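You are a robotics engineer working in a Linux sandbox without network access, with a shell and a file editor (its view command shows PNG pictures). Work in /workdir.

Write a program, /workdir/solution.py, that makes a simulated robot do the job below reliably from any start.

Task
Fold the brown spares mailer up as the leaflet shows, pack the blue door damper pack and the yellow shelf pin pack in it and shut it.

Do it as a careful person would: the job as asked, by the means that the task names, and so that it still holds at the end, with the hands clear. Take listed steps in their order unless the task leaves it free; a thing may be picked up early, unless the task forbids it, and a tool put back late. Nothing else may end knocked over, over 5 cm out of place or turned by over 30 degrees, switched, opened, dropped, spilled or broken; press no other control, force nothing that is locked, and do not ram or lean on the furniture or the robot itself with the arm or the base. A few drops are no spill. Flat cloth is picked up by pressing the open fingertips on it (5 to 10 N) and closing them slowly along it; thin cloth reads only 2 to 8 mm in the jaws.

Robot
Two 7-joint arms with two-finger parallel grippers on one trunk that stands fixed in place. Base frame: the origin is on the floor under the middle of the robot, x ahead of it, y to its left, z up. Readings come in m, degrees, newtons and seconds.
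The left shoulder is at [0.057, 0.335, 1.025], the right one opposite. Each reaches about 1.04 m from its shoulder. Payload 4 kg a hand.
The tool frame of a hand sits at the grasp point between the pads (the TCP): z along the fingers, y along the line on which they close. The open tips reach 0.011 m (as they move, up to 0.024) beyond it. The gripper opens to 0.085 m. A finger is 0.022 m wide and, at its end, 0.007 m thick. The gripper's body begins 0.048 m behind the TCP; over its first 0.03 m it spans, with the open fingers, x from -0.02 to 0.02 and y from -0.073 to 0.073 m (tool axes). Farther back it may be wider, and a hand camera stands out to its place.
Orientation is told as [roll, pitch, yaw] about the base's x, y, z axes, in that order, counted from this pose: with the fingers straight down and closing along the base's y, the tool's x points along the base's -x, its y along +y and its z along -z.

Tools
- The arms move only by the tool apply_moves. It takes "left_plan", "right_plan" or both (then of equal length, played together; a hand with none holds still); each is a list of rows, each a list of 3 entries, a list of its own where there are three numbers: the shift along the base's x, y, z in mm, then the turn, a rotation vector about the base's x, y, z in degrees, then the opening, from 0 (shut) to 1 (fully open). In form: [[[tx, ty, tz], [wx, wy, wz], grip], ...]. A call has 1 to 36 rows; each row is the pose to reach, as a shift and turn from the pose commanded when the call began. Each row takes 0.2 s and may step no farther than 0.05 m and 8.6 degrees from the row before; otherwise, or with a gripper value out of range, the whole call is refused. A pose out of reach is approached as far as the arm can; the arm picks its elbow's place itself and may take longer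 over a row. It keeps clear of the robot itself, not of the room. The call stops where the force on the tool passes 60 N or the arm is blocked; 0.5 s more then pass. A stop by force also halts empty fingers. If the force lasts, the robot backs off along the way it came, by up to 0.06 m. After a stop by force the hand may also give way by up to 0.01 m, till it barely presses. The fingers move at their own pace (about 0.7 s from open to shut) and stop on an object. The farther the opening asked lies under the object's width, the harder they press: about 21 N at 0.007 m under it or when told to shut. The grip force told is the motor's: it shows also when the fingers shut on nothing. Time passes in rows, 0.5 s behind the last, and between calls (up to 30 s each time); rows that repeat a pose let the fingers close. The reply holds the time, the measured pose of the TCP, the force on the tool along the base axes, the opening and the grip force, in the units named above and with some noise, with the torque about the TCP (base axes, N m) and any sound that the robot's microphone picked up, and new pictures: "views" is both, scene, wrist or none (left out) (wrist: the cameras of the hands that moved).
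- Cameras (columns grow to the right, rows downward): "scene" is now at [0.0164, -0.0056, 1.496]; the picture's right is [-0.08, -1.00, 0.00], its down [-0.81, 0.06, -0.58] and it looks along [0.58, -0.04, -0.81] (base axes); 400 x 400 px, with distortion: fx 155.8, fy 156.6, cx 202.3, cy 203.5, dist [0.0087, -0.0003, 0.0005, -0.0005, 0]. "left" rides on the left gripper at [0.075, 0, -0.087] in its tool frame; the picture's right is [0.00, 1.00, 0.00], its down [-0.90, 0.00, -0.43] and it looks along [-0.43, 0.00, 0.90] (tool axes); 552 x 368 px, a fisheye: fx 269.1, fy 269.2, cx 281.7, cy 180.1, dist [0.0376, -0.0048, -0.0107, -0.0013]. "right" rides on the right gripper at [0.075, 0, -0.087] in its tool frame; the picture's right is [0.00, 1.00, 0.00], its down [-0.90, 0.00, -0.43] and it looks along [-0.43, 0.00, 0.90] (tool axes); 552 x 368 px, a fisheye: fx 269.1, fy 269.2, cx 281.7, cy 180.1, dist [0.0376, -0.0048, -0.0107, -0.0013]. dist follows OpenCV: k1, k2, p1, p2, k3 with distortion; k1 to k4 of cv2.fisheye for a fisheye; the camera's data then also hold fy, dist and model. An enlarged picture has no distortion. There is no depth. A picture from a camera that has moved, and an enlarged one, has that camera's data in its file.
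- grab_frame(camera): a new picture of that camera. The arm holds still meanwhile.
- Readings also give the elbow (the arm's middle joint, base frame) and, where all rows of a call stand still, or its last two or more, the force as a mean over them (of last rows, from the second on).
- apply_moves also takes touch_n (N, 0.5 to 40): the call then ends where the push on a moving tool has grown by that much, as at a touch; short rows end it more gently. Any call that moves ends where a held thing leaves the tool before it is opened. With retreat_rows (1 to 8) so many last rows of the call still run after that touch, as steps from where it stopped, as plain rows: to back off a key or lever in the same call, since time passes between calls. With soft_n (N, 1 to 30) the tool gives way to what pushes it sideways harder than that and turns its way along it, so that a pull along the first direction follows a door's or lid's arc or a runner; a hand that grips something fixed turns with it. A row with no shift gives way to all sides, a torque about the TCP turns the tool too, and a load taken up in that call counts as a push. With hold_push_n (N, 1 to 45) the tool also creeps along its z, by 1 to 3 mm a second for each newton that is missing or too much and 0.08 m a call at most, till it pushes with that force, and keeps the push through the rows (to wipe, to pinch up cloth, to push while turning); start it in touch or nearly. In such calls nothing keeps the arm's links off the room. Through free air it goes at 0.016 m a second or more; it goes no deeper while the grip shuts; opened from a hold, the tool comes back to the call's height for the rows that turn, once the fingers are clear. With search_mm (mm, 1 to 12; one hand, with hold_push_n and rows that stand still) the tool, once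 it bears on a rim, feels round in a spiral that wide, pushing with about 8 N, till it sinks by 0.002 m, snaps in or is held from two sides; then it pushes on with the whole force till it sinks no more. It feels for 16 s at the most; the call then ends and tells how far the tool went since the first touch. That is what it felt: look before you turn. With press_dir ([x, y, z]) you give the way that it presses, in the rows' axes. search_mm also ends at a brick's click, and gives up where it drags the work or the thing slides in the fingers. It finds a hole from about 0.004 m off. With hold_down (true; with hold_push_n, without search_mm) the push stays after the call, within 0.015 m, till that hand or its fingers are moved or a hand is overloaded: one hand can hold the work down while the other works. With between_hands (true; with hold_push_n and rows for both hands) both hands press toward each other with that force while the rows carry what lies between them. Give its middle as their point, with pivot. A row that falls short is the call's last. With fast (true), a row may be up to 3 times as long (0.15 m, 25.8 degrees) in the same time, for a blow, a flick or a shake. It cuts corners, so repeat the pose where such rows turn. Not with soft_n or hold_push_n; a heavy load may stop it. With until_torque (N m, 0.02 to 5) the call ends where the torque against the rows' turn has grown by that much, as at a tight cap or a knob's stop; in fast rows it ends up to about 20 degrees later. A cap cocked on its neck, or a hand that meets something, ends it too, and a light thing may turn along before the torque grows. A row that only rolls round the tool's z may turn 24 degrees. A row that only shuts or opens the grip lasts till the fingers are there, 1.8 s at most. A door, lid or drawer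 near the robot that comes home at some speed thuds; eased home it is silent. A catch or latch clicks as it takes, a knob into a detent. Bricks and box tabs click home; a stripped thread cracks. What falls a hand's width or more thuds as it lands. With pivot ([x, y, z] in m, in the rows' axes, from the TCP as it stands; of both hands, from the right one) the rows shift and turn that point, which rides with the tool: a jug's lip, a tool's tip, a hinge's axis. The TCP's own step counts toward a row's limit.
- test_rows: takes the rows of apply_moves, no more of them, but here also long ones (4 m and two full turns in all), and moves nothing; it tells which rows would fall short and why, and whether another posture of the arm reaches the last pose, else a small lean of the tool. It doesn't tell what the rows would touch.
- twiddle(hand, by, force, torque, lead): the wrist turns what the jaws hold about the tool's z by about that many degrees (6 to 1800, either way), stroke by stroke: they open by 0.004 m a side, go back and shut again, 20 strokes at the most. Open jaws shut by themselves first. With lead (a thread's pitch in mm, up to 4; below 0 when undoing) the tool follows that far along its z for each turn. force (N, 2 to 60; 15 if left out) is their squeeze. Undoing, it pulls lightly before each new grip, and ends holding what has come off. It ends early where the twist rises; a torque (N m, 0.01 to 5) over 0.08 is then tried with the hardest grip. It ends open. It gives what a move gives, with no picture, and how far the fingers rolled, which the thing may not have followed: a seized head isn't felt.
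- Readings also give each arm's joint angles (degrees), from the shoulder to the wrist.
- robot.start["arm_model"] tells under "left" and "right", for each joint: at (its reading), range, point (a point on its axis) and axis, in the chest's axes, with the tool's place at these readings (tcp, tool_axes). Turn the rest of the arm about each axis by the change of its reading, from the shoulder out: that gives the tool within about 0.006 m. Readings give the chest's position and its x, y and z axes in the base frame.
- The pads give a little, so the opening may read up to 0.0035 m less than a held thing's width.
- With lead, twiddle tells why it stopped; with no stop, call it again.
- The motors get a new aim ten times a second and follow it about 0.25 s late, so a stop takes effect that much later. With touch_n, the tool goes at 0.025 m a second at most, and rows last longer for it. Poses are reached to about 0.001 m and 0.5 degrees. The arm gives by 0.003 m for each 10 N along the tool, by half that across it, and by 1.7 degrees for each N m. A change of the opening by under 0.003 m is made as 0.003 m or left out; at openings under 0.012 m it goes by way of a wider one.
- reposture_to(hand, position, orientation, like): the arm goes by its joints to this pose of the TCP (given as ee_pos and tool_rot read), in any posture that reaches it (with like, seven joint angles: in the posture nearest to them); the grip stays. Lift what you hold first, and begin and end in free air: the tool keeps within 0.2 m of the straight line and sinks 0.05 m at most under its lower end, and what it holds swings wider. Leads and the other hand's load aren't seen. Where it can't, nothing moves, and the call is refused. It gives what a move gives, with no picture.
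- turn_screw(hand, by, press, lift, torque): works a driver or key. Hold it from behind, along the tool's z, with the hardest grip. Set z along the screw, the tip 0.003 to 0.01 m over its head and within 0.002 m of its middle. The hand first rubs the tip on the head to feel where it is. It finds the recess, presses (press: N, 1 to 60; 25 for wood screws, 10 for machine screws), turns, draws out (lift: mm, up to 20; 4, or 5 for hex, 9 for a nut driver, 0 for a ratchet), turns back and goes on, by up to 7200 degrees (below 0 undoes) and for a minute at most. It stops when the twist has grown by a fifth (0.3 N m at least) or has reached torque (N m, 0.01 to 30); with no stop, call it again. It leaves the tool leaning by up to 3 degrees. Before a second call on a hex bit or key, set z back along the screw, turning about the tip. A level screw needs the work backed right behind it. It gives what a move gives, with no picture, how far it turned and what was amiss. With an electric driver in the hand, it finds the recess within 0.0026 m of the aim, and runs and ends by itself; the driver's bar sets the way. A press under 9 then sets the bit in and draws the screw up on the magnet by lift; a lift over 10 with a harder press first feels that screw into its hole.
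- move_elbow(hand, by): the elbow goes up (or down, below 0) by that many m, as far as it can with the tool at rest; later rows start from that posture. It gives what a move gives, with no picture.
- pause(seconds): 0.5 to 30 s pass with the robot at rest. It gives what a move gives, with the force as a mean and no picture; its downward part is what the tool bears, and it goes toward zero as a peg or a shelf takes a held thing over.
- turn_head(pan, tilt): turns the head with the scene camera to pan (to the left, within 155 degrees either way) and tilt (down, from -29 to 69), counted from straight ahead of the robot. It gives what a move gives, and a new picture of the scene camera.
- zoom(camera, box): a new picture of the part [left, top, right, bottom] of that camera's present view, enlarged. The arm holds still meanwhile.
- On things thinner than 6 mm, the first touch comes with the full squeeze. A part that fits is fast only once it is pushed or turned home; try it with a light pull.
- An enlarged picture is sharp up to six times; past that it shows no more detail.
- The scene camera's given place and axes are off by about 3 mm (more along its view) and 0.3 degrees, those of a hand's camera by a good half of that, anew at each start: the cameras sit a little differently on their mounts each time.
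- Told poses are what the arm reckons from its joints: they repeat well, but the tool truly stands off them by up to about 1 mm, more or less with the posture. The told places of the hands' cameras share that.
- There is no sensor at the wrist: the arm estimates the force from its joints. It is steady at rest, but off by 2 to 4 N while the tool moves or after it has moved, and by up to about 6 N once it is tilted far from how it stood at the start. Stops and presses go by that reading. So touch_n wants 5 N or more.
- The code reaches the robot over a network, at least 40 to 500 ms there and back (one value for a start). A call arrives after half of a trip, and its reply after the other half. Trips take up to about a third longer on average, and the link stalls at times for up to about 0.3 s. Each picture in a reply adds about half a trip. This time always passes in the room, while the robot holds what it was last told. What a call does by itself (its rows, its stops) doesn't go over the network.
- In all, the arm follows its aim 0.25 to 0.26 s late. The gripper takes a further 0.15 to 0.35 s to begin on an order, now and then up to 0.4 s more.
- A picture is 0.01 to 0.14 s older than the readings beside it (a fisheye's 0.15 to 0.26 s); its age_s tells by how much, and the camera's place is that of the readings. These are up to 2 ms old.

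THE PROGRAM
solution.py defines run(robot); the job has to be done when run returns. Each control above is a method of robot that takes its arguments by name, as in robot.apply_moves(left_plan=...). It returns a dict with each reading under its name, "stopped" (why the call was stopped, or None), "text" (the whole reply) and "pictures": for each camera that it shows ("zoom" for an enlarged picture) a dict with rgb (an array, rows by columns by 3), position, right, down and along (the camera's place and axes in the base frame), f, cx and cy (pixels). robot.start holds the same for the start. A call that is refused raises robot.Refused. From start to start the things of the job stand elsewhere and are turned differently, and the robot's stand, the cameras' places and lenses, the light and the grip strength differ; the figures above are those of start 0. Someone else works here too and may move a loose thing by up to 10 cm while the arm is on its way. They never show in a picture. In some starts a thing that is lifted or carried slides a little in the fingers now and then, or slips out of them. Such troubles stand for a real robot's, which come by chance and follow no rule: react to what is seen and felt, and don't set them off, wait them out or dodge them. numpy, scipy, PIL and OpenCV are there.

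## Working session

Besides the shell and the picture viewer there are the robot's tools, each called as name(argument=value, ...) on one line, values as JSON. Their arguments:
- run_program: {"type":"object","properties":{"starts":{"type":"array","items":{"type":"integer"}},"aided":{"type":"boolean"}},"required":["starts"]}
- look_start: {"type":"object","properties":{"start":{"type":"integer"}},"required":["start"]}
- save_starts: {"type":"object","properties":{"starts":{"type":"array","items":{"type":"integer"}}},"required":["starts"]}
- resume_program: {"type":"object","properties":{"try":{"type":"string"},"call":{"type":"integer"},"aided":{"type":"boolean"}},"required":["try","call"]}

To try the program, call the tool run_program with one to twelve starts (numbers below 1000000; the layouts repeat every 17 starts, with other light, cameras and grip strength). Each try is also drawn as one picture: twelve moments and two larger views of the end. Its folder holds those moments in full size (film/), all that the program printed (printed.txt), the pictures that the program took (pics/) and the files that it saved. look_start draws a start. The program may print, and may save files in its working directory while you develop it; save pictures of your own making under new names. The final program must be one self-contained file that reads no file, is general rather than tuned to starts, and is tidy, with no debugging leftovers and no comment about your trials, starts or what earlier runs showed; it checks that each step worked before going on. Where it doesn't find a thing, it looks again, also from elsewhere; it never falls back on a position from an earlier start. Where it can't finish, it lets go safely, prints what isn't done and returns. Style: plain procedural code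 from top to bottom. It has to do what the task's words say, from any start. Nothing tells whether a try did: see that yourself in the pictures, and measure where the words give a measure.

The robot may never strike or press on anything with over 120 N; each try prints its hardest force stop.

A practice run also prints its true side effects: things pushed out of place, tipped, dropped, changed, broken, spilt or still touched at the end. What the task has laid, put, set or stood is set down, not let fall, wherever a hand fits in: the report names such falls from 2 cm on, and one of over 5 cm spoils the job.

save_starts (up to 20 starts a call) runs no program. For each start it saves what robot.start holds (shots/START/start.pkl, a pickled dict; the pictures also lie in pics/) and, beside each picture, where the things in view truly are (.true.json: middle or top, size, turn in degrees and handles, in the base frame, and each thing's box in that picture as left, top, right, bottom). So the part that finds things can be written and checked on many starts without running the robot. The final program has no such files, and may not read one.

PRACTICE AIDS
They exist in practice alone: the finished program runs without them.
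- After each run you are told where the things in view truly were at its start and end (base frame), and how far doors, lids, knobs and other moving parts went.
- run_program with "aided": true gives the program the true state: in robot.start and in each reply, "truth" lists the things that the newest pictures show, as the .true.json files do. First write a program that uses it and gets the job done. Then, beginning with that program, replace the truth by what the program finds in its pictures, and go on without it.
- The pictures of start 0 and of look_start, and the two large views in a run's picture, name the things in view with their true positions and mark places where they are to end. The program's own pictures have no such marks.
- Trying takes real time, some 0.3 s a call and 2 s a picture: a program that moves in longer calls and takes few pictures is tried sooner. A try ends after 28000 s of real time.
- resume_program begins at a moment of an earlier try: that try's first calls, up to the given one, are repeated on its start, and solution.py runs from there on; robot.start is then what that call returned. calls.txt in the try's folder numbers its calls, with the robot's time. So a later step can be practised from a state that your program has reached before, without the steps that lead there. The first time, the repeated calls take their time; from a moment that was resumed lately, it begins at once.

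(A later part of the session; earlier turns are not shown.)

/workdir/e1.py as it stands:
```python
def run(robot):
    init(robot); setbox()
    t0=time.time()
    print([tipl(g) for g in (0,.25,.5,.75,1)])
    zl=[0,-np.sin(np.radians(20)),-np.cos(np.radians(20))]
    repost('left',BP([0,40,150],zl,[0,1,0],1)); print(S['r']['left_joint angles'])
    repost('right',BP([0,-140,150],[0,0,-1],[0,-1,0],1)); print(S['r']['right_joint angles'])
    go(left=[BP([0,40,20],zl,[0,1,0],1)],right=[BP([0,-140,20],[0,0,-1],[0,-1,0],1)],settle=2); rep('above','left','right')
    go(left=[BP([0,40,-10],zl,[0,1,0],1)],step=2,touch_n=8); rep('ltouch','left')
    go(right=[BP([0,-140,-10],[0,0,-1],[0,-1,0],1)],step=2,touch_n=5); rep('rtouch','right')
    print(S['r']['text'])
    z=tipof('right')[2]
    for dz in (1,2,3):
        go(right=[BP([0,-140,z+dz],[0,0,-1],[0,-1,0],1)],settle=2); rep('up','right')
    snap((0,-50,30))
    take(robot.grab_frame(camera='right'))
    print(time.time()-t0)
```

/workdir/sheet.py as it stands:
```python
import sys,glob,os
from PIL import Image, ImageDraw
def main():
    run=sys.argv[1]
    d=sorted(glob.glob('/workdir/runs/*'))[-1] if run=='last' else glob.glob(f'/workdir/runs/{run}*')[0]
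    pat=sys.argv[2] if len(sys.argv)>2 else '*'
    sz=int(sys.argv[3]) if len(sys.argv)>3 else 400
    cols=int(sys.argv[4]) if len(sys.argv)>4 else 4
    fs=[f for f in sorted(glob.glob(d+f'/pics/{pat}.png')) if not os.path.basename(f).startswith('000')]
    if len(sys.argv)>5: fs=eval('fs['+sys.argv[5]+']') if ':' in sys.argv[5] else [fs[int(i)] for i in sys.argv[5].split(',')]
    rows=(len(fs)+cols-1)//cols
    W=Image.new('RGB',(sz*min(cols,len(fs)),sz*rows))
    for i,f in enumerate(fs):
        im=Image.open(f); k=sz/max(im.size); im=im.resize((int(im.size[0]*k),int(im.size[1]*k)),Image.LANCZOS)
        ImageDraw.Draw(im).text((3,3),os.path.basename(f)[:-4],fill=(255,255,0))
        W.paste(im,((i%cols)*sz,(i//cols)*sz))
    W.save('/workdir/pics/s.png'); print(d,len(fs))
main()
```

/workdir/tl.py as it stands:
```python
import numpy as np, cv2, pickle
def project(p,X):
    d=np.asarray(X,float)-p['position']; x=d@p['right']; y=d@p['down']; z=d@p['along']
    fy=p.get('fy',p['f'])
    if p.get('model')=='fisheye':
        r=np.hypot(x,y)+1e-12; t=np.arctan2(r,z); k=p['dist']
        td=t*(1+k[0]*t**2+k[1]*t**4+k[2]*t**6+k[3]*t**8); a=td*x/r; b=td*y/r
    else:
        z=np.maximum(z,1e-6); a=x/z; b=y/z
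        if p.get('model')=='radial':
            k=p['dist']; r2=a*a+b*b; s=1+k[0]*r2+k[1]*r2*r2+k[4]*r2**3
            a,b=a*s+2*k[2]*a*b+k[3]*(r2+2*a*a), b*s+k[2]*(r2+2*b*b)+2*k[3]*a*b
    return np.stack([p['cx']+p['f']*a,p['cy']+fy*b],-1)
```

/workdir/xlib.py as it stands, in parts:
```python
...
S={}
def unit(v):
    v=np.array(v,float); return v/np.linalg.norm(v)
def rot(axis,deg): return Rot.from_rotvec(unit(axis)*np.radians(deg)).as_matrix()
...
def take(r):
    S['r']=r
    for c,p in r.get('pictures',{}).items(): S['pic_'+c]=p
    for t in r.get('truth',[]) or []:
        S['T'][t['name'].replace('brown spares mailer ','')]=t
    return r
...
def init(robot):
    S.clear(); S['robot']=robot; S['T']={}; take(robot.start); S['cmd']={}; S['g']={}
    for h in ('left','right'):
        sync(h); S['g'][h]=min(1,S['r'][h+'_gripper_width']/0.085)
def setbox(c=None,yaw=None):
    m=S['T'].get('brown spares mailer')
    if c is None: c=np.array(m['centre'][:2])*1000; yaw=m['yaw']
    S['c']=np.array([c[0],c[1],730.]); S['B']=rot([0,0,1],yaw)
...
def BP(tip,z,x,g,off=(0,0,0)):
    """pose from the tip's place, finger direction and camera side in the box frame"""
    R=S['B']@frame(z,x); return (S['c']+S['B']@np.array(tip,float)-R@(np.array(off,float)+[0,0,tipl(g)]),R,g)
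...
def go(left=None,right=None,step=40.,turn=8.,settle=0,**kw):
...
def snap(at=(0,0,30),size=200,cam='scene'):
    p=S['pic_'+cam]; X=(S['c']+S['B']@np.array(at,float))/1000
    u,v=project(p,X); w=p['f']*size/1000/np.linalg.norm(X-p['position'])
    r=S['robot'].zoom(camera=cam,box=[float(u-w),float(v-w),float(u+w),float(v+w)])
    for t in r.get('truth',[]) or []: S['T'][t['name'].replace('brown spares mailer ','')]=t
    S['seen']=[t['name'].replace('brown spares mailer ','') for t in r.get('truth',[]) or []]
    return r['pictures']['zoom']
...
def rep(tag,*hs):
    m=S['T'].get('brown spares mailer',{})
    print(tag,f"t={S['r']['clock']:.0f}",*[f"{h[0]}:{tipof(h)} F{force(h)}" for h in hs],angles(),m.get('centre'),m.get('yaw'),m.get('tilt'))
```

resume_program(try="005_start16", call=10, aided=true)

```text
start 16: the program ran to its end; ended at 75 s after 21 calls; force stops 0; side effects: spares box is still touched; picture: runs/008_start16/film.png
truly, at the start (base frame, m): brown spares mailer middle [0.507, -0.06, 0.731], turned 1.0 degrees; blue door damper pack middle [0.81, -0.031, 0.738], turned -29.0 degrees; brown spares mailer inside top [0.507, -0.056, 0.733], turned 1.0 degrees; yellow shelf pin pack middle [0.802, 0.067, 0.738], turned -17.0 degrees; mailer leaflet middle [0.55, 0.333, 0.987], turned 0.0 degrees; brown spares mailer tuck flap middle [0.502, 0.191, 0.731], turned to -0.0 degrees (shut 90.0, open 0.0); brown spares mailer lid middle [0.504, 0.111, 0.731], turned to -0.0 degrees (shut 90.0, open 0.0); brown spares mailer right lid wing middle [0.607, 0.114, 0.731], turned to 0.0 degrees (shut 90.0, open 0.0); brown spares mailer left lid wing middle [0.4, 0.109, 0.731], turned to 0.0 degrees (shut 90.0, open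 0.0); brown spares mailer back wall middle [0.505, 0.027, 0.731], turned to -0.0 degrees (shut 90.0, open 0.0); brown spares mailer front wall middle [0.509, -0.145, 0.731], turned to 0.0 degrees (shut 90.0, open 0.0); brown spares mailer right back ear middle [0.62, 0.027, 0.731], turned to 0.0 degrees (shut 90.0, open 0.0); brown spares mailer left back ear middle [0.391, 0.023, 0.731], turned to 0.0 degrees (shut 90.0, open 0.0); brown spares mailer left front ear middle [0.394, -0.147, 0.731], turned to -0.0 degrees (shut 90.0, open 0.0); brown spares mailer right front ear middle [0.624, -0.142, 0.731], turned to -0.0 degrees (shut 90.0, open 0.0); brown spares mailer left outer wall middle [0.384, -0.062, 0.731], turned to -0.0 degrees (shut 90.0, open 0.0)
truly, at the end (base frame, m): brown spares mailer middle [0.508, -0.06, 0.731], turned 1.0 degrees; blue door damper pack middle [0.81, -0.031, 0.738], turned -29.0 degrees; brown spares mailer inside top [0.508, -0.056, 0.733], turned 1.0 degrees; yellow shelf pin pack middle [0.802, 0.067, 0.738], turned -17.0 degrees; brown spares mailer front wall middle [0.51, -0.146, 0.732], turned to 0.1 degrees (shut 90.0, open 0.0); brown spares mailer back wall middle [0.507, 0.026, 0.731], turned to -0.0 degrees (shut 90.0, open 0.0); brown spares mailer right front ear middle [0.625, -0.142, 0.732], turned to 0.0 degrees (shut 90.0, open 0.0); brown spares mailer left front ear middle [0.396, -0.147, 0.732], turned to 0.0 degrees (shut 90.0, open 0.0); brown spares mailer right outer wall middle [0.631, -0.057, 0.732], turned to 0.0 degrees (shut 90.0, open 0.0); brown spares mailer left outer wall middle [0.386, -0.063, 0.732], turned to 0.1 degrees (shut 90.0, open 0.0); brown spares mailer right wall top middle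 [0.664, -0.056, 0.732], turned to -0.0 degrees (shut 90.0, open 0.0); brown spares mailer left wall top middle [0.353, -0.063, 0.732], turned to 0.0 degrees (shut 90.0, open 0.0); brown spares mailer right back ear middle [0.621, 0.027, 0.732], turned to 0.0 degrees (shut 90.0, open 0.0); brown spares mailer left back ear middle [0.392, 0.022, 0.732], turned to 0.0 degrees (shut 90.0, open 0.0); brown spares mailer right inner wall middle [0.697, -0.056, 0.732], turned to -0.0 degrees (shut 90.0, open 0.0); brown spares mailer left inner wall middle [0.32, -0.064, 0.732], turned to -0.0 degrees (shut 90.0, open 0.0)
truly, parts that move: brown spares mailer tuck flap turns from 90 (shut) to 0 (open) degrees: -0 at the start, -0 to -0 on the way, -0 at the end; brown spares mailer lid turns from 90 (shut) to 0 (open) degrees: -0 at the start, -0 to -0 on the way, 0 at the end; brown spares mailer right lid wing turns from 90 (shut) to 0 (open) degrees: 0 at the start, 0 to 0 on the way, 0 at the end; brown spares mailer left lid wing turns from 90 (shut) to 0 (open) degrees: 0 at the start, 0 to 0 on the way, 0 at the end; brown spares mailer back wall turns from 90 (shut) to 0 (open) degrees: -0 at the start, -0 to -0 on the way, -0 at the end; brown spares mailer front wall turns from 90 (shut) to 0 (open) degrees: 0 at the start, 0 to 7.1 on the way, 0.1 at the end; brown spares mailer right back ear turns from 90 (shut) to 0 (open) degrees: 0 at the start, 0 to 0 on the way, 0 at the end; brown spares mailer left back ear turns from 90 (shut) to 0 (open) degrees: 0 at the start, 0 to 0 on the way, 0 at the end
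hold t=43 l:[  0.7 -36.9   9.3] F[-2.8  8.1 16.2] r:[  -1.1 -131.2    0.4] F[1.5 1.2 0.8]  [0.508, -0.06, 0.731] 1.0 0
in t=46 l:[  1.4 -38.3   8.8] F[-2.3 12.1 17.5] r:[  -0.3 -126.5    0.2] F[ -1.3 -12.9   2.2]  [0.508, -0.061, 0.731] 1.0 0
lift10 t=47 l:[  1.5 -38.5   8.8] F[-2.5 12.2 17.6] r:[  -0.4 -126.2    7.5] F[ -0.7 -13.4   0. ] FW=7 [0.508, -0.06, 0.731] 1.0 0
lift20 t=49 l:[  2.  -39.4   8.8] F[-1.4  9.6 17.1] r:[  -0.9 -113.5   17.1] F[ 0.7 -0.8  0.9]  [0.508, -0.059, 0.731] 1.0 0
lift30 t=51 l:[  1.9 -39.4   8.7] F[-1.5  9.6 17.2] r:[  -1.2 -109.5   24.6] F[-1.   0.5 -0.6]  [0.508, -0.06, 0.731] 1.0 0
lift40 t=52 l:[  1.8 -39.5   8.7] F[-1.5  9.5 17.2] r:[  -0.5 -104.3   31.7] F[ 0.1  0.2 -0.4]  [0.508, -0.06, 0.731] 1.0 0
lift50 t=54 l:[  1.8 -39.5   8.7] F[-1.6  9.4 17. ] r:[ -0.8 -98.4  37.7] F[-1.   0.   0.6]  [0.508, -0.06, 0.731] 1.0 0
lift60 t=56 l:[  1.8 -39.6   8.7] F[-1.7  9.4 17.1] r:[ -0.4 -91.7  42.6] F[ 0.6  2.3 -0.7]  [0.508, -0.06, 0.731] 1.0 0
back55 t=58 l:[  1.8 -39.6   8.7] F[-1.5  9.4 17.1] r:[ -0.3 -95.1  40.4] F[-0.3  0.5  0.6]  [0.508, -0.06, 0.731] 1.0 0
back50 t=59 l:[  1.8 -39.6   8.7] F[-1.6  9.4 17. ] r:[ -0.3 -98.5  37.9] F[-1.1  0.9  1.3]  [0.508, -0.06, 0.731] 1.0 0
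back45 t=61 l:[  1.8 -39.7   8.7] F[-1.5  9.4 17. ] r:[  -0.8 -101.7   34.5] F[-0.7  0.2  1.1]  [0.508, -0.06, 0.731] 1.0 0
back40 t=62 l:[  1.8 -39.7   8.7] F[-1.5  9.3 17. ] r:[  -0.5 -104.3   31.9] F[-0.5  0.6  1. ]  [0.508, -0.06, 0.731] 1.0 0
back35 t=64 l:[  1.8 -39.7   8.7] F[-1.5  9.3 16.9] r:[  -0.5 -107.7   27.7] F[0.  0.6 1.5]  [0.508, -0.06, 0.731] 1.0 0
back30 t=65 l:[  1.8 -39.7   8.7] F[-1.6  9.3 17. ] r:[  -0.5 -109.7   24.4] F[0.7 1.7 0.9]  [0.508, -0.06, 0.731] 1.0 0
back20 t=67 l:[  1.8 -39.8   8.7] F[-1.6  9.1 17. ] r:[  -0.4 -113.7   16.6] F[1.6 0.7 0.3]  [0.508, -0.06, 0.731] 1.0 0
rel t=69 l:[  1.8 -39.8   8.7] F[-1.4  9.1 16.9] r:[  -0.2 -127.4   22.4] F[ 0.1  0.8 -1.1]  [0.508, -0.06, 0.731] 1.0 0
rel t=71 l:[  1.8 -39.9   8.7] F[-1.5  9.3 17. ] r:[  -0.4 -146.    13.6] F[-0.8  1.2  1. ]  [0.508, -0.06, 0.731] 1.0 0
wait t=74 l:[  1.9 -39.9   8.7] F[-1.4  9.  16.8] r:[  -0.2 -145.9   13.9] F[-0.8  1.2  1.1]  [0.508, -0.06, 0.731] 1.0 0
127.36312317848206
```

```bash
cd /workdir; cat > e2.py <<'E'
def run(robot):
    init(robot); setbox([507,-60],1.2); S['vl']=400
    t0=time.time()
    take(robot.grab_frame(camera='scene'))
    a=np.radians(40)
    zl=[0,-np.sin(a),-np.cos(a)]
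    D=[0,0,-1]; X=[0,-1,0]; c=(-11,0,0)
    go(left=[BP([0,40,20],zl,[0,1,0],1),BP([0,-44,25],zl,[0,1,0],1,c),BP([0,-44,18],zl,[0,1,0],1,c)],right=[BP([0,-120,0.7],D,X,1,c)])
    go(left=[BP([0,-46,6],zl,[0,1,0],1,c)],right=[BP([0,-120,0.3],D,X,1,c)],step=3,settle=1); rep('hold','left','right')
    def arc(t,r): return [0,-56.4-r*np.cos(np.radians(t)),0.3+r*np.sin(np.radians(t))]
    def fw(): return S['T']['front wall']['now']
    go(left=[BP([0,-50,6],zl,[0,1,0],1,c)],right=[BP(arc(0,50),D,X,1,c)],step=3,settle=1); rep('in','left','right')
    take(robot.zoom(camera='right',box=[140,200,230,290]))
    for t in (8,10,12,14,16,18,20,22,25,28,32,36,40):
        go(right=[BP(arc(t,50),D,X,1,c)],step=2); rep(f'lift{t} {fw()}','right')
        if t in (10,14): take(robot.zoom(camera='right',box=[140,200,230,290])); take(robot.grab_frame(camera='scene'))
        if fw()<1: break
    print(time.time()-t0)
E
cat xlib.py e2.py > solution.py
```

```text
(no output)
```

resume_program(try="005_start16", call=10, aided=true)

```text
start 16: the program ran to its end; ended at 64 s after 22 calls; force stops 0; side effects: spares box is still touched; picture: runs/009_start16/film.png
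truly, at the start (base frame, m): brown spares mailer middle [0.507, -0.06, 0.731], turned 1.0 degrees; blue door damper pack middle [0.81, -0.031, 0.738], turned -29.0 degrees; brown spares mailer inside top [0.507, -0.056, 0.733], turned 1.0 degrees; yellow shelf pin pack middle [0.802, 0.067, 0.738], turned -17.0 degrees; mailer leaflet middle [0.55, 0.333, 0.987], turned 0.0 degrees; brown spares mailer tuck flap middle [0.502, 0.191, 0.731], turned to -0.0 degrees (shut 90.0, open 0.0); brown spares mailer lid middle [0.504, 0.111, 0.731], turned to -0.0 degrees (shut 90.0, open 0.0); brown spares mailer right lid wing middle [0.607, 0.114, 0.731], turned to 0.0 degrees (shut 90.0, open 0.0); brown spares mailer left lid wing middle [0.4, 0.109, 0.731], turned to 0.0 degrees (shut 90.0, open 0.0); brown spares mailer back wall middle [0.505, 0.027, 0.731], turned to -0.0 degrees (shut 90.0, open 0.0); brown spares mailer front wall middle [0.509, -0.145, 0.731], turned to 0.0 degrees (shut 90.0, open 0.0); brown spares mailer right back ear middle [0.62, 0.027, 0.731], turned to 0.0 degrees (shut 90.0, open 0.0); brown spares mailer left back ear middle [0.391, 0.023, 0.731], turned to 0.0 degrees (shut 90.0, open 0.0); brown spares mailer left front ear middle [0.394, -0.147, 0.731], turned to -0.0 degrees (shut 90.0, open 0.0); brown spares mailer right front ear middle [0.624, -0.142, 0.731], turned to -0.0 degrees (shut 90.0, open 0.0); brown spares mailer left outer wall middle [0.384, -0.062, 0.731], turned to -0.0 degrees (shut 90.0, open 0.0)
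truly, at the end (base frame, m): brown spares mailer middle [0.508, -0.06, 0.731], turned 1.0 degrees; blue door damper pack middle [0.81, -0.031, 0.738], turned -29.0 degrees; brown spares mailer inside top [0.508, -0.056, 0.733], turned 1.0 degrees; yellow shelf pin pack middle [0.802, 0.067, 0.738], turned -17.0 degrees; brown spares mailer front wall middle [0.51, -0.145, 0.732], turned to 1.1 degrees (shut 90.0, open 0.0); brown spares mailer back wall middle [0.506, 0.027, 0.732], turned to 0.0 degrees (shut 90.0, open 0.0); brown spares mailer left front ear middle [0.395, -0.147, 0.732], turned to 0.0 degrees (shut 90.0, open 0.0); brown spares mailer right front ear middle [0.625, -0.142, 0.732], turned to 0.0 degrees (shut 90.0, open 0.0); brown spares mailer right outer wall middle [0.631, -0.057, 0.732], turned to 0.1 degrees (shut 90.0, open 0.0); brown spares mailer left outer wall middle [0.385, -0.062, 0.732], turned to 0.0 degrees (shut 90.0, open 0.0); brown spares mailer right wall top middle [0.664, -0.056, 0.732], turned to 0.0 degrees (shut 90.0, open 0.0); brown spares mailer left wall top middle [0.352, -0.063, 0.732], turned to -0.0 degrees (shut 90.0, open 0.0); brown spares mailer right back ear middle [0.621, 0.027, 0.732], turned to 0.0 degrees (shut 90.0, open 0.0); brown spares mailer left back ear middle [0.392, 0.023, 0.732], turned to 0.0 degrees (shut 90.0, open 0.0); brown spares mailer right inner wall middle [0.696, -0.056, 0.732], turned to 0.0 degrees (shut 90.0, open 0.0); brown spares mailer left inner wall middle [0.32, -0.063, 0.732], turned to 0.0 degrees (shut 90.0, open 0.0)
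truly, parts that move: brown spares mailer tuck flap turns from 90 (shut) to 0 (open) degrees: -0 at the start, -0 to -0 on the way, -0 at the end; brown spares mailer lid turns from 90 (shut) to 0 (open) degrees: -0 at the start, -0 to -0 on the way, 0 at the end; brown spares mailer right lid wing turns from 90 (shut) to 0 (open) degrees: 0 at the start, 0 to 0 on the way, 0 at the end; brown spares mailer left lid wing turns from 90 (shut) to 0 (open) degrees: 0 at the start, 0 to 0 on the way, 0 at the end; brown spares mailer back wall turns from 90 (shut) to 0 (open) degrees: -0 at the start, -0 to -0 on the way, 0 at the end; brown spares mailer front wall turns from 90 (shut) to 0 (open) degrees: 0 at the start, 0 to 15.6 on the way, 1.1 at the end; brown spares mailer right back ear turns from 90 (shut) to 0 (open) degrees: 0 at the start, 0 to 0 on the way, 0 at the end; brown spares mailer left back ear turns from 90 (shut) to 0 (open) degrees: 0 at the start, 0 to 0 on the way, 0 at the end
hold t=43 l:[  1.5 -36.9   9.3] F[-2.4  8.  15.9] r:[  -1.  -130.6    0.6] F[1.3 1.3 0.3]  [0.508, -0.061, 0.731] 1.0 0
in t=46 l:[  2.1 -38.7   9. ] F[-2.  12.  16.1] r:[  -0.6 -126.6   -0.1] F[ -1.1 -11.7   2.5]  [0.508, -0.061, 0.731] 1.0 0
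lift8 5.2 t=48 r:[  -1.  -126.4    5.5] F[  1.6 -11.5  -0.9] FW=5 [0.508, -0.06, 0.731] 1.0 0
lift10 7.1 t=49 r:[  -0.9 -126.2    7.4] F[  2.  -11.5  -0.6] FW=7 [0.508, -0.06, 0.731] 1.0 0
lift12 9.0 t=51 r:[  -0.9 -126.1    9.1] F[  2.  -11.9  -0.5] FW=9 [0.508, -0.06, 0.731] 1.0 0
lift14 10.9 t=52 r:[  -0.7 -125.4   11.2] F[  1.3 -12.    0.3] FW=11 [0.508, -0.06, 0.731] 1.0 0
lift16 11.8 t=54 r:[  -0.8 -125.4   12. ] F[  1.9 -12.4  -0.8] FW=12 [0.508, -0.06, 0.731] 1.0 0
lift18 13.9 t=56 r:[  -0.8 -124.9   14.3] F[  1.4 -12.9  -0.5] FW=14 [0.508, -0.06, 0.731] 1.0 0
lift20 15.6 t=57 r:[  -0.8 -124.6   15.7] F[  1.6 -13.7  -0.2] FW=16 [0.508, -0.06, 0.731] 1.0 0
lift22 1.1 t=58 r:[  -1.8 -110.1   19.3] F[0.1 2.6 0. ] FW=1 [0.508, -0.059, 0.731] 1.0 0
lift25 1.1 t=59 r:[  -0.4 -112.3   21.9] F[ 0.9  1.1 -0.2] FW=1 [0.508, -0.059, 0.731] 1.0 0
lift28 1.1 t=60 r:[  -0.4 -110.6   23.4] F[0.4 0.4 0.7] FW=1 [0.508, -0.059, 0.731] 1.0 0
lift32 1.1 t=62 r:[  -1.1 -109.3   26.7] F[-0.2  0.1  0.7] FW=1 [0.508, -0.059, 0.731] 1.0 0
lift36 1.1 t=63 r:[  -0.3 -107.4   29.6] F[0.2 0.1 0. ] FW=1 [0.508, -0.06, 0.731] 1.0 0
lift40 1.1 t=64 r:[  -0.5 -105.6   32.2] F[ 0.7  0.3 -0.4] FW=1 [0.508, -0.06, 0.731] 1.0 0
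104.80990195274353
```

```bash
cd /workdir; python3 sheet.py last '*zoom' 450
```

```text
/workdir/runs/009_start16 3
```

View /workdir/pics/s.png

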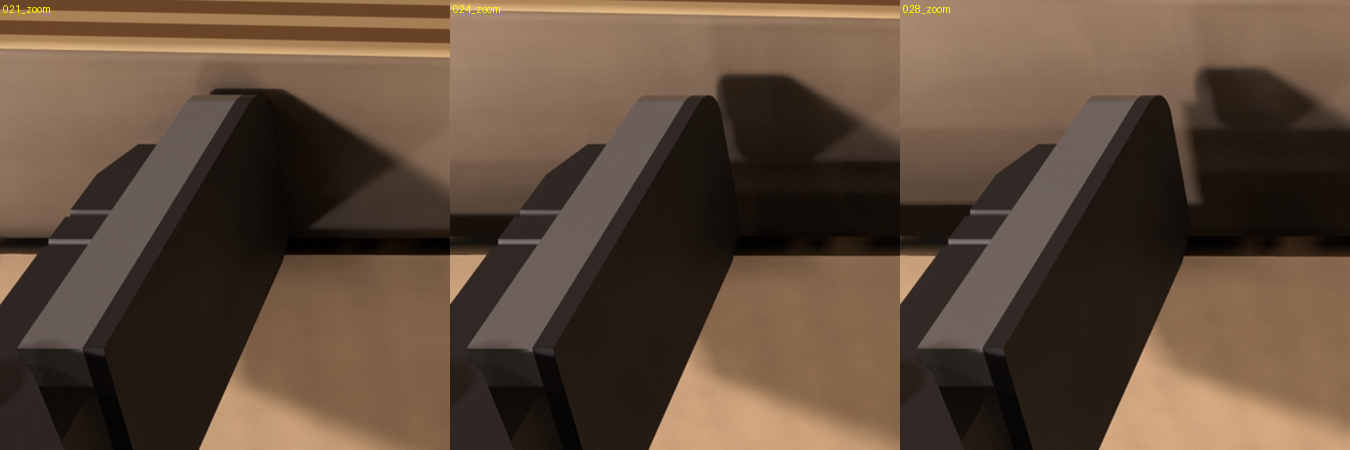

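```bash
cd /workdir
cat > e2.py <<'E'
def two(A,B,lean,g=1):
    h=g*42.5+3.5
    a=np.array([h,*A]); b=np.array([-h,*B]); y=unit(b-a)
    z=np.array([0,0,-1.]); z=unit(z-y*(y@z)); z=rot(-y,lean)@z
    return BP((a+b)/2,z,np.cross(y,z),g,(-11,0,0))
def run(robot):
    init(robot); setbox([507,-60],1.2); S['vl']=400
    t0=time.time()
    take(robot.grab_frame(camera='scene'))
    a=np.radians(40)
    zl=[0,-np.sin(a),-np.cos(a)]
    D=[0,0,-1]; X=[0,-1,0]; c=(-11,0,0)
    go(left=[BP([0,40,20],zl,[0,1,0],1),BP([0,-44,25],zl,[0,1,0],1,c),BP([0,-44,18],zl,[0,1,0],1,c)],right=[two((-120,1),(-130,3),0)])
    go(left=[BP([0,-46,8],zl,[0,1,0],1,c),BP([0,-48,8],zl,[0,1,0],1,c)],right=[two((-120,0),(-130,2),0),two((-109,0),(-123,2),0)],step=3,settle=1); rep('hold','left','right')
    def arc(t,r,d=0): return [-56.4-r*np.cos(np.radians(t)),0.3+r*np.sin(np.radians(t))-d]
    def fw(): return S['T']['front wall']['now']
    go(right=[two(arc(12,53),(-122,1),0)],step=2,turn=1.5); rep('A up','right')
    go(right=[two(arc(12,54),(-110,1.5),0)],step=2,turn=2); rep('B in','right')
    go(right=[two((-119,11),(-108,2),0)],step=2,turn=2); rep('A off','right')
    snap((0,-50,30))
    go(right=[two((-115,14),arc(25,53,10),0)],step=2,turn=2); rep('B up','right')
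    go(right=[two((-100,18),(-97,18),25)],step=3,turn=4); rep('lean','right')
    for t in (45,60):
        go(right=[two(arc(t,45),arc(t,45),25)],step=4); rep(f'lift{t} {fw()}','right')
    snap((0,-50,30))
    for t in (50,40,30):
        go(right=[two(arc(t,45),arc(t,45),25)],step=4); rep(f'back{t} {fw()}','right')
    go(right=[two(arc(15,65),arc(15,65),25)],step=6); rep(f'off {fw()}','right')
    print(time.time()-t0)
E
cat xlib.py e2.py > solution.py
```

```text
(no output)
```

resume_program(try="005_start16", call=10, aided=true)

```text
start 16: the program ran to its end; ended at 64 s after 16 calls; force stops 0; side effects: spares box is still touched; picture: runs/010_start16/film.png
truly, at the start (base frame, m): brown spares mailer middle [0.507, -0.06, 0.731], turned 1.0 degrees; blue door damper pack middle [0.81, -0.031, 0.738], turned -29.0 degrees; brown spares mailer inside top [0.507, -0.056, 0.733], turned 1.0 degrees; yellow shelf pin pack middle [0.802, 0.067, 0.738], turned -17.0 degrees; mailer leaflet middle [0.55, 0.333, 0.987], turned 0.0 degrees; brown spares mailer tuck flap middle [0.502, 0.191, 0.731], turned to -0.0 degrees (shut 90.0, open 0.0); brown spares mailer lid middle [0.504, 0.111, 0.731], turned to -0.0 degrees (shut 90.0, open 0.0); brown spares mailer right lid wing middle [0.607, 0.114, 0.731], turned to 0.0 degrees (shut 90.0, open 0.0); brown spares mailer left lid wing middle [0.4, 0.109, 0.731], turned to 0.0 degrees (shut 90.0, open 0.0); brown spares mailer back wall middle [0.505, 0.027, 0.731], turned to -0.0 degrees (shut 90.0, open 0.0); brown spares mailer front wall middle [0.509, -0.145, 0.731], turned to 0.0 degrees (shut 90.0, open 0.0); brown spares mailer right back ear middle [0.62, 0.027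, 0.731], turned to 0.0 degrees (shut 90.0, open 0.0); brown spares mailer left back ear middle [0.391, 0.023, 0.731], turned to 0.0 degrees (shut 90.0, open 0.0); brown spares mailer left front ear middle [0.394, -0.147, 0.731], turned to -0.0 degrees (shut 90.0, open 0.0); brown spares mailer right front ear middle [0.624, -0.142, 0.731], turned to -0.0 degrees (shut 90.0, open 0.0); brown spares mailer left outer wall middle [0.384, -0.062, 0.731], turned to -0.0 degrees (shut 90.0, open 0.0)
truly, at the end (base frame, m): brown spares mailer middle [0.509, -0.059, 0.731], turned 1.0 degrees; blue door damper pack middle [0.81, -0.031, 0.738], turned -29.0 degrees; brown spares mailer inside top [0.509, -0.055, 0.733], turned 1.0 degrees; yellow shelf pin pack middle [0.802, 0.067, 0.738], turned -17.0 degrees; brown spares mailer front wall middle [0.511, -0.144, 0.732], turned to 0.7 degrees (shut 90.0, open 0.0); brown spares mailer back wall middle [0.507, 0.027, 0.731], turned to -0.0 degrees (shut 90.0, open 0.0); brown spares mailer left front ear middle [0.396, -0.146, 0.732], turned to 0.0 degrees (shut 90.0, open 0.0); brown spares mailer right front ear middle [0.625, -0.141, 0.732], turned to 0.0 degrees (shut 90.0, open 0.0); brown spares mailer right outer wall middle [0.632, -0.056, 0.732], turned to 0.0 degrees (shut 90.0, open 0.0); brown spares mailer left outer wall middle [0.386, -0.061, 0.732], turned to 0.0 degrees (shut 90.0, open 0.0); brown spares mailer right wall top middle [0.665, -0.055, 0.732], turned to -0.0 degrees (shut 90.0, open 0.0); brown spares mailer left wall top middle [0.353, -0.062, 0.732], turned to -0.0 degrees (shut 90.0, open 0.0); brown spares mailer right back ear middle [0.622, 0.028, 0.732], turned to 0.0 degrees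 (shut 90.0, open 0.0); brown spares mailer left back ear middle [0.392, 0.023, 0.732], turned to 0.0 degrees (shut 90.0, open 0.0); brown spares mailer right inner wall middle [0.697, -0.055, 0.732], turned to -0.0 degrees (shut 90.0, open 0.0); brown spares mailer left inner wall middle [0.321, -0.063, 0.732], turned to -0.0 degrees (shut 90.0, open 0.0)
truly, parts that move: brown spares mailer tuck flap turns from 90 (shut) to 0 (open) degrees: -0 at the start, -0 to -0 on the way, -0 at the end; brown spares mailer lid turns from 90 (shut) to 0 (open) degrees: -0 at the start, -0 to -0 on the way, 0 at the end; brown spares mailer right lid wing turns from 90 (shut) to 0 (open) degrees: 0 at the start, 0 to 0 on the way, 0 at the end; brown spares mailer left lid wing turns from 90 (shut) to 0 (open) degrees: 0 at the start, 0 to 0 on the way, 0 at the end; brown spares mailer back wall turns from 90 (shut) to 0 (open) degrees: -0 at the start, -0 to -0 on the way, -0 at the end; brown spares mailer front wall turns from 90 (shut) to 0 (open) degrees: 0 at the start, 0 to 8.9 on the way, 0.7 at the end; brown spares mailer right back ear turns from 90 (shut) to 0 (open) degrees: 0 at the start, 0 to 0 on the way, 0 at the end; brown spares mailer left back ear turns from 90 (shut) to 0 (open) degrees: 0 at the start, 0 to 0 on the way, 0 at the end
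hold t=44 l:[  1.6 -37.4   9.2] F[-0.6  7.4 13.4] r:[   1.8 -132.     1.1] F[ 0.7 -7.  -0.9]  [0.508, -0.06, 0.731] 2.0 0
A up t=46 r:[   1.5 -130.2    5.2] F[ 0.8 -5.2 -1.2] FW=9 [0.508, -0.06, 0.731] 2.0 0
B in t=48 r:[  -0.6 -126.     6. ] F[ 0.5 -7.1  0.4]  [0.508, -0.06, 0.731] 2.0 0
A off t=50 r:[  -2.2 -129.4    6.1] F[-1.3 -7.9  0.3]  [0.509, -0.059, 0.731] 1.0 0
B up t=52 r:[  -2.4 -121.    13.4] F[ 0.9 -0.  -0.4] FW=1 [0.509, -0.058, 0.731] 1.0 0
lean t=54 r:[  -1.7 -108.5   13.1] F[-1.3  0.2 -0.4] FW=1 [0.509, -0.059, 0.731] 1.0 0
lift45 0.7 t=56 r:[ -0.8 -97.7  27.6] F[-1.   1.8  0.9] FW=1 [0.509, -0.059, 0.731] 1.0 0
lift60 0.7 t=58 r:[ -0.5 -89.2  34.6] F[-1.5  0.1  1.4] FW=1 [0.509, -0.059, 0.731] 1.0 0
back50 0.7 t=59 r:[ -0.8 -95.1  29.6] F[-2.2  1.1  1.2] FW=1 [0.509, -0.059, 0.731] 1.0 0
back40 0.7 t=61 r:[  -1.2 -100.4   24.1] F[-2.   1.6  0.9] FW=1 [0.509, -0.059, 0.731] 1.0 0
back30 0.7 t=62 r:[  -0.5 -105.2   18.4] F[-1.3  2.6  1.1] FW=1 [0.509, -0.059, 0.731] 1.0 0
off 0.7 t=64 r:[  -0.7 -128.9   12.9] F[-0.8  1.1  1.8] FW=1 [0.509, -0.059, 0.731] 1.0 0
81.84995555877686
```

```bash
cd /workdir; python3 sheet.py last '*zoom' 450
```

```text
/workdir/runs/010_start16 2
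```

View /workdir/pics/s.png

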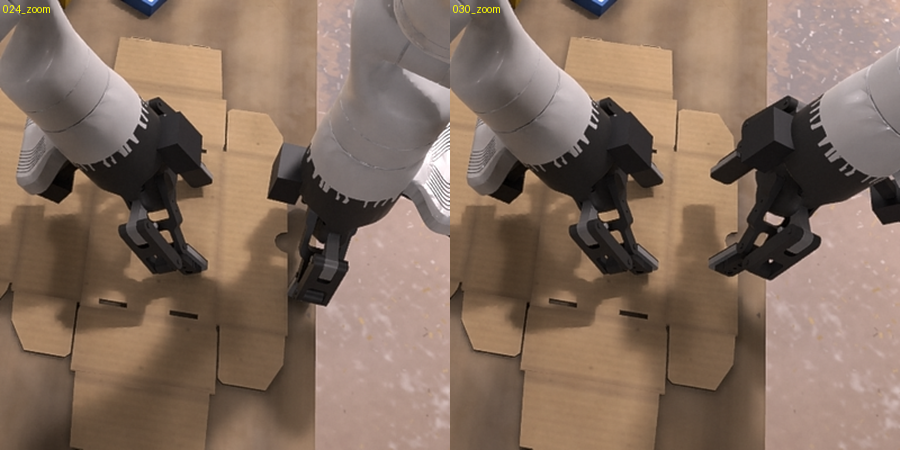

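```bash
cd /workdir; cat > e2.py <<'E'
def lean(a,s=1): a=np.radians(a); return [0,s*np.sin(a),-np.cos(a)]
def run(robot):
    init(robot); setbox([507,-60],1.2); S['vl']=400
    t0=time.time()
    take(robot.grab_frame(camera='scene'))
    zl=lean(40,-1); X=[0,-1,0]; c=(-11,0,0)
    go(left=[BP([0,40,20],zl,[0,1,0],1),BP([0,-40,25],zl,[0,1,0],1,c),BP([0,-40,18],zl,[0,1,0],1,c)],right=[BP([0,-190,10],lean(30),X,1,c)])
    go(left=[BP([0,-40,12],zl,[0,1,0],1,c)],step=3)
    go(left=[BP([0,-105,12],zl,[0,1,0],1,c)],step=8,settle=1); rep('drag','left')
    setbox()
    go(left=[BP([0,-42,22],zl,[0,1,0],1,c),BP([0,-42,10],zl,[0,1,0],1,c)],right=[BP([0,-130,-15],lean(30),X,1,c)]); rep('hold','left','right')
    def arc(t,r): t=np.radians(t); return [0,-56.4-r*np.cos(t)-1.5*np.sin(t),1.5+r*np.sin(t)-1.5*np.cos(t)]
    def fw(): return S['T']['front wall']['now']
    def to(*ts): go(right=[BP(arc(t,48),lean(30),X,1,c) for t in ts],step=10); rep(f'to {ts[-1]} {fw()}','right')
    go(right=[BP([0,-105,-15],lean(30),X,1,c)])
    to(10,30); to(0,-20); to(0,20,40,60); to(30,0); to(30,60,75,90); to(80); to(70); to(60); to(30)
    take(robot.pause(seconds=5)); rep(f'wait {fw()}')
    go(left=[BP([0,-42,25],zl,[0,1,0],1,c),BP([0,25,25],zl,[0,1,0],1,c),BP([0,25,10],zl,[0,1,0],1,c)])
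    to(60,80,100,120); to(100,80,60); to(80,100,120,135,150); snap((0,-30,30)); to(130,100,80)
    take(robot.pause(seconds=10)); rep(f'wait {fw()}')
    take(robot.pause(seconds=10)); rep(f'wait {fw()}')
    snap((0,-30,30))
    print(time.time()-t0)
E
cat xlib.py e2.py > solution.py
```

```text
(no output)
```

resume_program(try="005_start16", call=10, aided=true)

```text
start 16: the program ran to its end; ended at 104 s after 25 calls; force stops 0; side effects: spares box is still touched; spares box front is still touched; picture: runs/011_start16/film.png
truly, at the start (base frame, m): brown spares mailer middle [0.507, -0.06, 0.731], turned 1.0 degrees; blue door damper pack middle [0.81, -0.031, 0.738], turned -29.0 degrees; brown spares mailer inside top [0.507, -0.056, 0.733], turned 1.0 degrees; yellow shelf pin pack middle [0.802, 0.067, 0.738], turned -17.0 degrees; mailer leaflet middle [0.55, 0.333, 0.987], turned 0.0 degrees; brown spares mailer tuck flap middle [0.502, 0.191, 0.731], turned to -0.0 degrees (shut 90.0, open 0.0); brown spares mailer lid middle [0.504, 0.111, 0.731], turned to -0.0 degrees (shut 90.0, open 0.0); brown spares mailer right lid wing middle [0.607, 0.114, 0.731], turned to 0.0 degrees (shut 90.0, open 0.0); brown spares mailer left lid wing middle [0.4, 0.109, 0.731], turned to 0.0 degrees (shut 90.0, open 0.0); brown spares mailer back wall middle [0.505, 0.027, 0.731], turned to -0.0 degrees (shut 90.0, open 0.0); brown spares mailer front wall middle [0.509, -0.145, 0.731], turned to 0.0 degrees (shut 90.0, open 0.0); brown spares mailer right back ear middle [0.62, 0.027, 0.731], turned to 0.0 degrees (shut 90.0, open 0.0); brown spares mailer left back ear middle [0.391, 0.023, 0.731], turned to 0.0 degrees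 (shut 90.0, open 0.0); brown spares mailer left front ear middle [0.394, -0.147, 0.731], turned to -0.0 degrees (shut 90.0, open 0.0); brown spares mailer right front ear middle [0.624, -0.142, 0.731], turned to -0.0 degrees (shut 90.0, open 0.0); brown spares mailer left outer wall middle [0.384, -0.062, 0.731], turned to -0.0 degrees (shut 90.0, open 0.0)
truly, at the end (base frame, m): brown spares mailer middle [0.51, -0.115, 0.731], turned 2.0 degrees; blue door damper pack middle [0.81, -0.031, 0.738], turned -29.0 degrees; brown spares mailer inside top [0.51, -0.111, 0.733], turned 2.0 degrees; yellow shelf pin pack middle [0.802, 0.067, 0.738], turned -17.0 degrees; brown spares mailer front wall middle [0.512, -0.177, 0.76], turned to 80.6 degrees (shut 90.0, open 0.0); brown spares mailer back wall middle [0.507, -0.029, 0.732], turned to 0.0 degrees (shut 90.0, open 0.0); brown spares mailer left front ear middle [0.398, -0.183, 0.759], turned to -5.7 degrees (shut 90.0, open 0.0); brown spares mailer right front ear middle [0.627, -0.175, 0.759], turned to -5.7 degrees (shut 90.0, open 0.0); brown spares mailer right back ear middle [0.622, -0.027, 0.732], turned to 0.0 degrees (shut 90.0, open 0.0); brown spares mailer left back ear middle [0.393, -0.035, 0.732], turned to 0.0 degrees (shut 90.0, open 0.0); brown spares mailer right outer wall middle [0.633, -0.111, 0.732], turned to 0.0 degrees (shut 90.0, open 0.0); brown spares mailer left outer wall middle [0.387, -0.12, 0.732], turned to 0.0 degrees (shut 90.0, open 0.0); brown spares mailer lid middle [0.504, 0.055, 0.732], turned to -0.0 degrees (shut 90.0, open 0.0); brown spares mailer right wall top middle [0.666, -0.11, 0.732], turned to -0.0 degrees (shut 90.0, open 0.0); brown spares mailer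 left wall top middle [0.355, -0.121, 0.732], turned to -0.0 degrees (shut 90.0, open 0.0); brown spares mailer right lid wing middle [0.608, 0.06, 0.732], turned to 0.0 degrees (shut 90.0, open 0.0)
truly, parts that move: brown spares mailer tuck flap turns from 90 (shut) to 0 (open) degrees: -0 at the start, -0 to -0 on the way, -0 at the end; brown spares mailer lid turns from 90 (shut) to 0 (open) degrees: -0 at the start, -0 to -0 on the way, -0 at the end; brown spares mailer right lid wing turns from 90 (shut) to 0 (open) degrees: 0 at the start, 0 to 0 on the way, 0 at the end; brown spares mailer left lid wing turns from 90 (shut) to 0 (open) degrees: 0 at the start, 0 to 0 on the way, 0 at the end; brown spares mailer back wall turns from 90 (shut) to 0 (open) degrees: -0 at the start, -0 to 0.4 on the way, 0 at the end; brown spares mailer front wall turns from 90 (shut) to 0 (open) degrees: 0 at the start, 0 to 143.1 on the way, 80.6 at the end; brown spares mailer right back ear turns from 90 (shut) to 0 (open) degrees: 0 at the start, 0 to 0 on the way, 0 at the end; brown spares mailer left back ear turns from 90 (shut) to 0 (open) degrees: 0 at the start, 0 to 0 on the way, 0 at the end
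drag t=45 l:[  1.9 -96.2   9.5] F[1.9 5.6 6.6]  [0.51, -0.115, 0.731] 2.0 0
hold t=47 l:[  1.6 -33.6   9.4] F[-0.1  4.7  9.7] r:[  -1.  -138.9  -20.7] F[-2.   2.5  1.1]  [0.51, -0.115, 0.731] 2.0 0
to 30 34.6 t=50 r:[  -0.8 -108.6   17.2] F[-0.7 -2.1 -4.1] FW=35 [0.51, -0.115, 0.731] 2.0 0
to -20 14.2 t=52 r:[  -0.6 -110.3  -22.5] F[-1.3  0.2  0.8] FW=14 [0.51, -0.115, 0.731] 2.0 0
to 60 59.1 t=54 r:[ -1.  -91.3  35.3] F[-1.8 -2.4 -2.1] FW=59 [0.51, -0.115, 0.731] 2.0 0
to 0 27.3 t=56 r:[  -0.2 -113.6   -5.8] F[-2.1  1.2  1.7] FW=27 [0.51, -0.115, 0.731] 2.0 0
to 90 88.7 t=59 r:[ -0.7 -68.4  43.4] F[-1.5 -2.1 -1.1] FW=89 [0.51, -0.115, 0.731] 2.0 0
to 80 79.6 t=60 r:[ -0.8 -75.8  42.9] F[-1.8 -0.  -1.9] FW=80 [0.51, -0.115, 0.731] 2.0 0
to 70 70.4 t=61 r:[ -0.9 -83.3  40.6] F[-1.9  0.6 -2.3] FW=70 [0.51, -0.115, 0.731] 2.0 0
to 60 60.0 t=62 r:[ -1.  -91.1  36.4] F[-1.5  1.2 -1.7] FW=60 [0.51, -0.115, 0.731] 2.0 0
to 30 43.3 t=64 r:[  -0.3 -107.5   18.3] F[-0.3  0.2  1.4] FW=43 [0.51, -0.115, 0.731] 2.0 0
wait 43.3 t=69 FW=43 [0.51, -0.115, 0.731] 2.0 0
to 120 118.4 t=74 r:[ -0.8 -44.7  38.6] F[-0.1 -3.8  1. ] FW=118 [0.51, -0.115, 0.732] 2.0 0
to 60 60.4 t=76 r:[ -0.7 -90.7  36.4] F[-1.2  1.4  0.4] FW=60 [0.51, -0.115, 0.731] 2.0 0
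to 150 142.0 t=79 r:[ -0.4 -29.1  26.1] F[-4.5 -9.3 10. ] FW=142 LFE=-13 RFE=-13 [0.51, -0.115, 0.731] 2.0 0
to 80 80.1 t=82 r:[ -0.3 -75.8  43.1] F[-1.4  1.1 -0.9] FW=80 LFE=-6 RFE=-6 [0.51, -0.115, 0.731] 2.0 0
wait 80.5 t=92 FW=80 LFE=-6 RFE=-6 [0.51, -0.115, 0.731] 2.0 0
wait 80.6 t=103 FW=81 LFE=-6 RFE=-6 [0.51, -0.115, 0.731] 2.0 0
209.3341987133026
```

```bash
cd /workdir; python3 sheet.py last '*zoom' 450
```

```text
/workdir/runs/011_start16 2
```

View /workdir/pics/s.png

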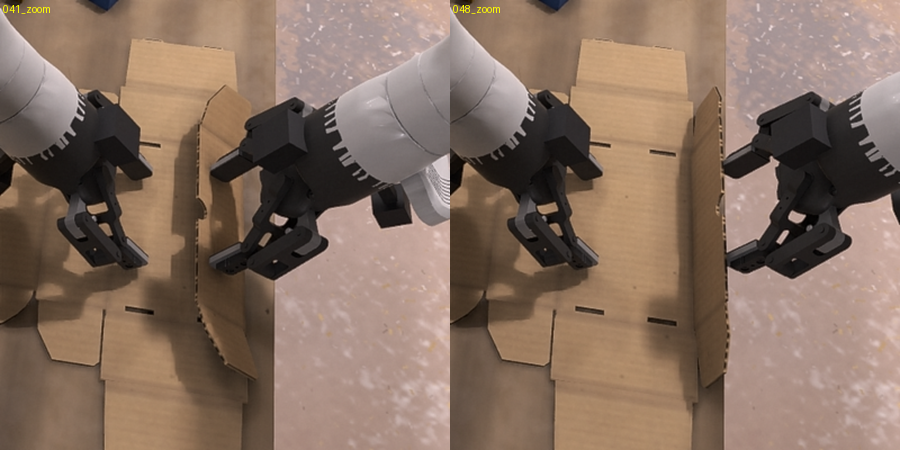

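```bash
cd /workdir
python3 - <<'E'
import sys; sys.path.insert(0,'/workdir')
from tl import *
import json
ims=[]
for s in range(17):
    st=pickle.load(open(f'/workdir/shots/{s}/start.pkl','rb'))
    T={t['name']:t for c in ['scene','right','left'] for t in json.load(open(f'/workdir/shots/{s}/pics/000_{c}.true.json'))['things']}
    print(s,st['left_joint angles'],st['right_joint angles'],st['left_tool_rot'],st['right_tool_rot'])
    if s not in (0,1,2,6,7,9,12,16): continue
    p=st['pictures']['scene']
    X,Y=np.meshgrid(np.arange(1.15,0.15,-0.0015),np.arange(0.5,-0.4,-0.0015),indexing='ij')
    uv=project(p,np.stack([X,Y,X*0+0.73],-1)).astype(np.float32)
    im=cv2.remap(p['rgb'],uv[...,0],uv[...,1],cv2.INTER_CUBIC)
    for x in np.arange(0.2,1.15,0.1):
        cv2.putText(im,f'{x:.1f}',(2,int((1.15-x)/0.0015)+4),0,0.45,(255,255,0),1)
        for y in np.arange(-0.3,0.5,0.1): cv2.circle(im,(int((0.5-y)/0.0015),int((1.15-x)/0.0015)),2,(255,0,0),-1)
    for y in np.arange(-0.3,0.5,0.1): cv2.putText(im,f'{y:.1f}',(int((0.5-y)/0.0015)-12,14),0,0.45,(255,255,0),1)
    cv2.putText(im,f"{s} leaf {T['mailer leaflet']['centre'][:2]}",(200,650),0,0.6,(255,255,0),2)
    ims.append(im)
W=np.vstack([np.hstack(ims[:4]),np.hstack(ims[4:])])
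cv2.imwrite('/workdir/pics/s.png',cv2.resize(W,None,fx=0.8,fy=0.8,interpolation=cv2.INTER_AREA)[...,::-1])
E
```

```text
0 [-29.5, 5.3, 10.2, 96.1, -0.9, 78.7, -140.2] [-39.6, 39.2, -69.9, 82.1, 36.7, 83.7, 150.2] [0.0, 0.0, -0.1] [0.0, -0.1, -0.1]
1 [-26.0, 22.9, -52.8, 82.2, 18.1, 83.7, 153.5] [-23.0, 27.3, -53.3, 86.8, 22.2, 77.1, 147.8] [-0.1, 0.0, 0.0] [0.0, 0.0, 0.0]
2 [-4.5, 30.4, -41.3, 75.2, 19.7, 81.5, 144.4] [-8.5, 31.2, -46.3, 77.7, 22.3, 80.4, 142.8] [0.0, 0.0, 0.0] [0.0, 0.0, 0.0]
3 [0.3, 22.8, -42.6, 80.9, 15.3, 82.3, 137.4] [-23.3, 38.5, -56.4, 81.7, 32.2, 76.9, 145.5] [0.0, 0.1, -0.1] [0.0, 0.0, 0.0]
4 [-0.8, 17.9, -36.3, 84.2, 10.7, 81.2, 144.2] [-30.1, 33.6, -57.2, 85.0, 28.5, 76.9, 150.8] [0.0, 0.0, 0.0] [0.0, 0.0, 0.0]
5 [-7.8, 26.8, -36.9, 83.0, 16.2, 75.6, 149.9] [-21.0, 28.8, -50.4, 90.8, 23.0, 71.4, 146.6] [0.0, 0.0, 0.0] [0.0, 0.1, 0.0]
6 [-8.9, 14.2, -32.3, 106.8, 8.7, 61.3, 153.4] [-26.1, 36.2, -57.1, 85.6, 30.9, 75.1, 146.1] [0.0, -0.1, -0.2] [0.0, 0.0, 0.0]
7 [-43.4, 34.7, -74.6, 80.0, 33.3, 89.6, 151.7] [-2.3, 34.0, -39.0, 82.0, 21.8, 71.7, 141.2] [-0.1, -0.1, 0.0] [0.0, 0.0, -0.1]
8 [-39.2, 48.0, -101.6, 84.8, 48.1, 102.0, 125.3] [-11.9, 17.1, -46.4, 88.3, 12.5, 79.7, 144.5] [0.0, 0.0, 0.0] [0.1, -0.1, -0.1]
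9 [-5.5, 17.0, -39.2, 88.2, 10.9, 78.6, 145.4] [-13.2, 29.6, -49.7, 77.6, 22.2, 82.9, 144.3] [0.0, 0.0, 0.0] [0.0, 0.1, -0.3]
10 [-9.0, 29.6, -42.3, 82.7, 20.1, 75.4, 145.4] [-11.6, 17.2, -46.1, 88.4, 12.6, 79.7, 144.5] [0.0, -0.1, 0.0] [0.0, -0.1, -0.1]
11 [-14.3, 25.3, -39.7, 88.7, 16.6, 72.0, 152.1] [-32.5, 42.9, -67.4, 83.6, 39.8, 79.7, 143.7] [0.0, 0.0, 0.1] [0.0, -0.1, 0.0]
12 [-6.6, 29.4, -39.1, 82.1, 18.6, 75.2, 146.4] [-18.5, 33.0, -52.7, 90.2, 27.4, 70.5, 141.0] [0.0, 0.1, 0.0] [0.0, 0.0, 0.0]
13 [-13.0, 28.8, -46.8, 81.0, 21.0, 79.1, 145.8] [-35.9, 33.6, -77.1, 84.2, 32.7, 87.7, 139.8] [0.0, 0.0, 0.0] [0.0, -0.1, -0.1]
14 [-9.4, 28.2, -40.8, 83.1, 18.7, 75.5, 147.4] [-22.4, 33.1, -61.4, 84.5, 29.2, 79.5, 139.6] [0.0, 0.0, -0.1] [0.0, -0.1, -0.1]
15 [-20.1, 25.8, -51.8, 79.2, 20.0, 84.5, 149.3] [-3.1, 31.5, -38.7, 79.5, 19.7, 75.8, 143.9] [-0.1, 0.0, -0.1] [0.0, 0.0, 0.1]
16 [-6.3, 32.5, -44.6, 78.8, 22.8, 77.8, 141.5] [-17.4, 29.0, -53.0, 79.9, 23.0, 82.3, 144.8] [0.0, 0.0, 0.0] [0.0, 0.0, -0.1]
```

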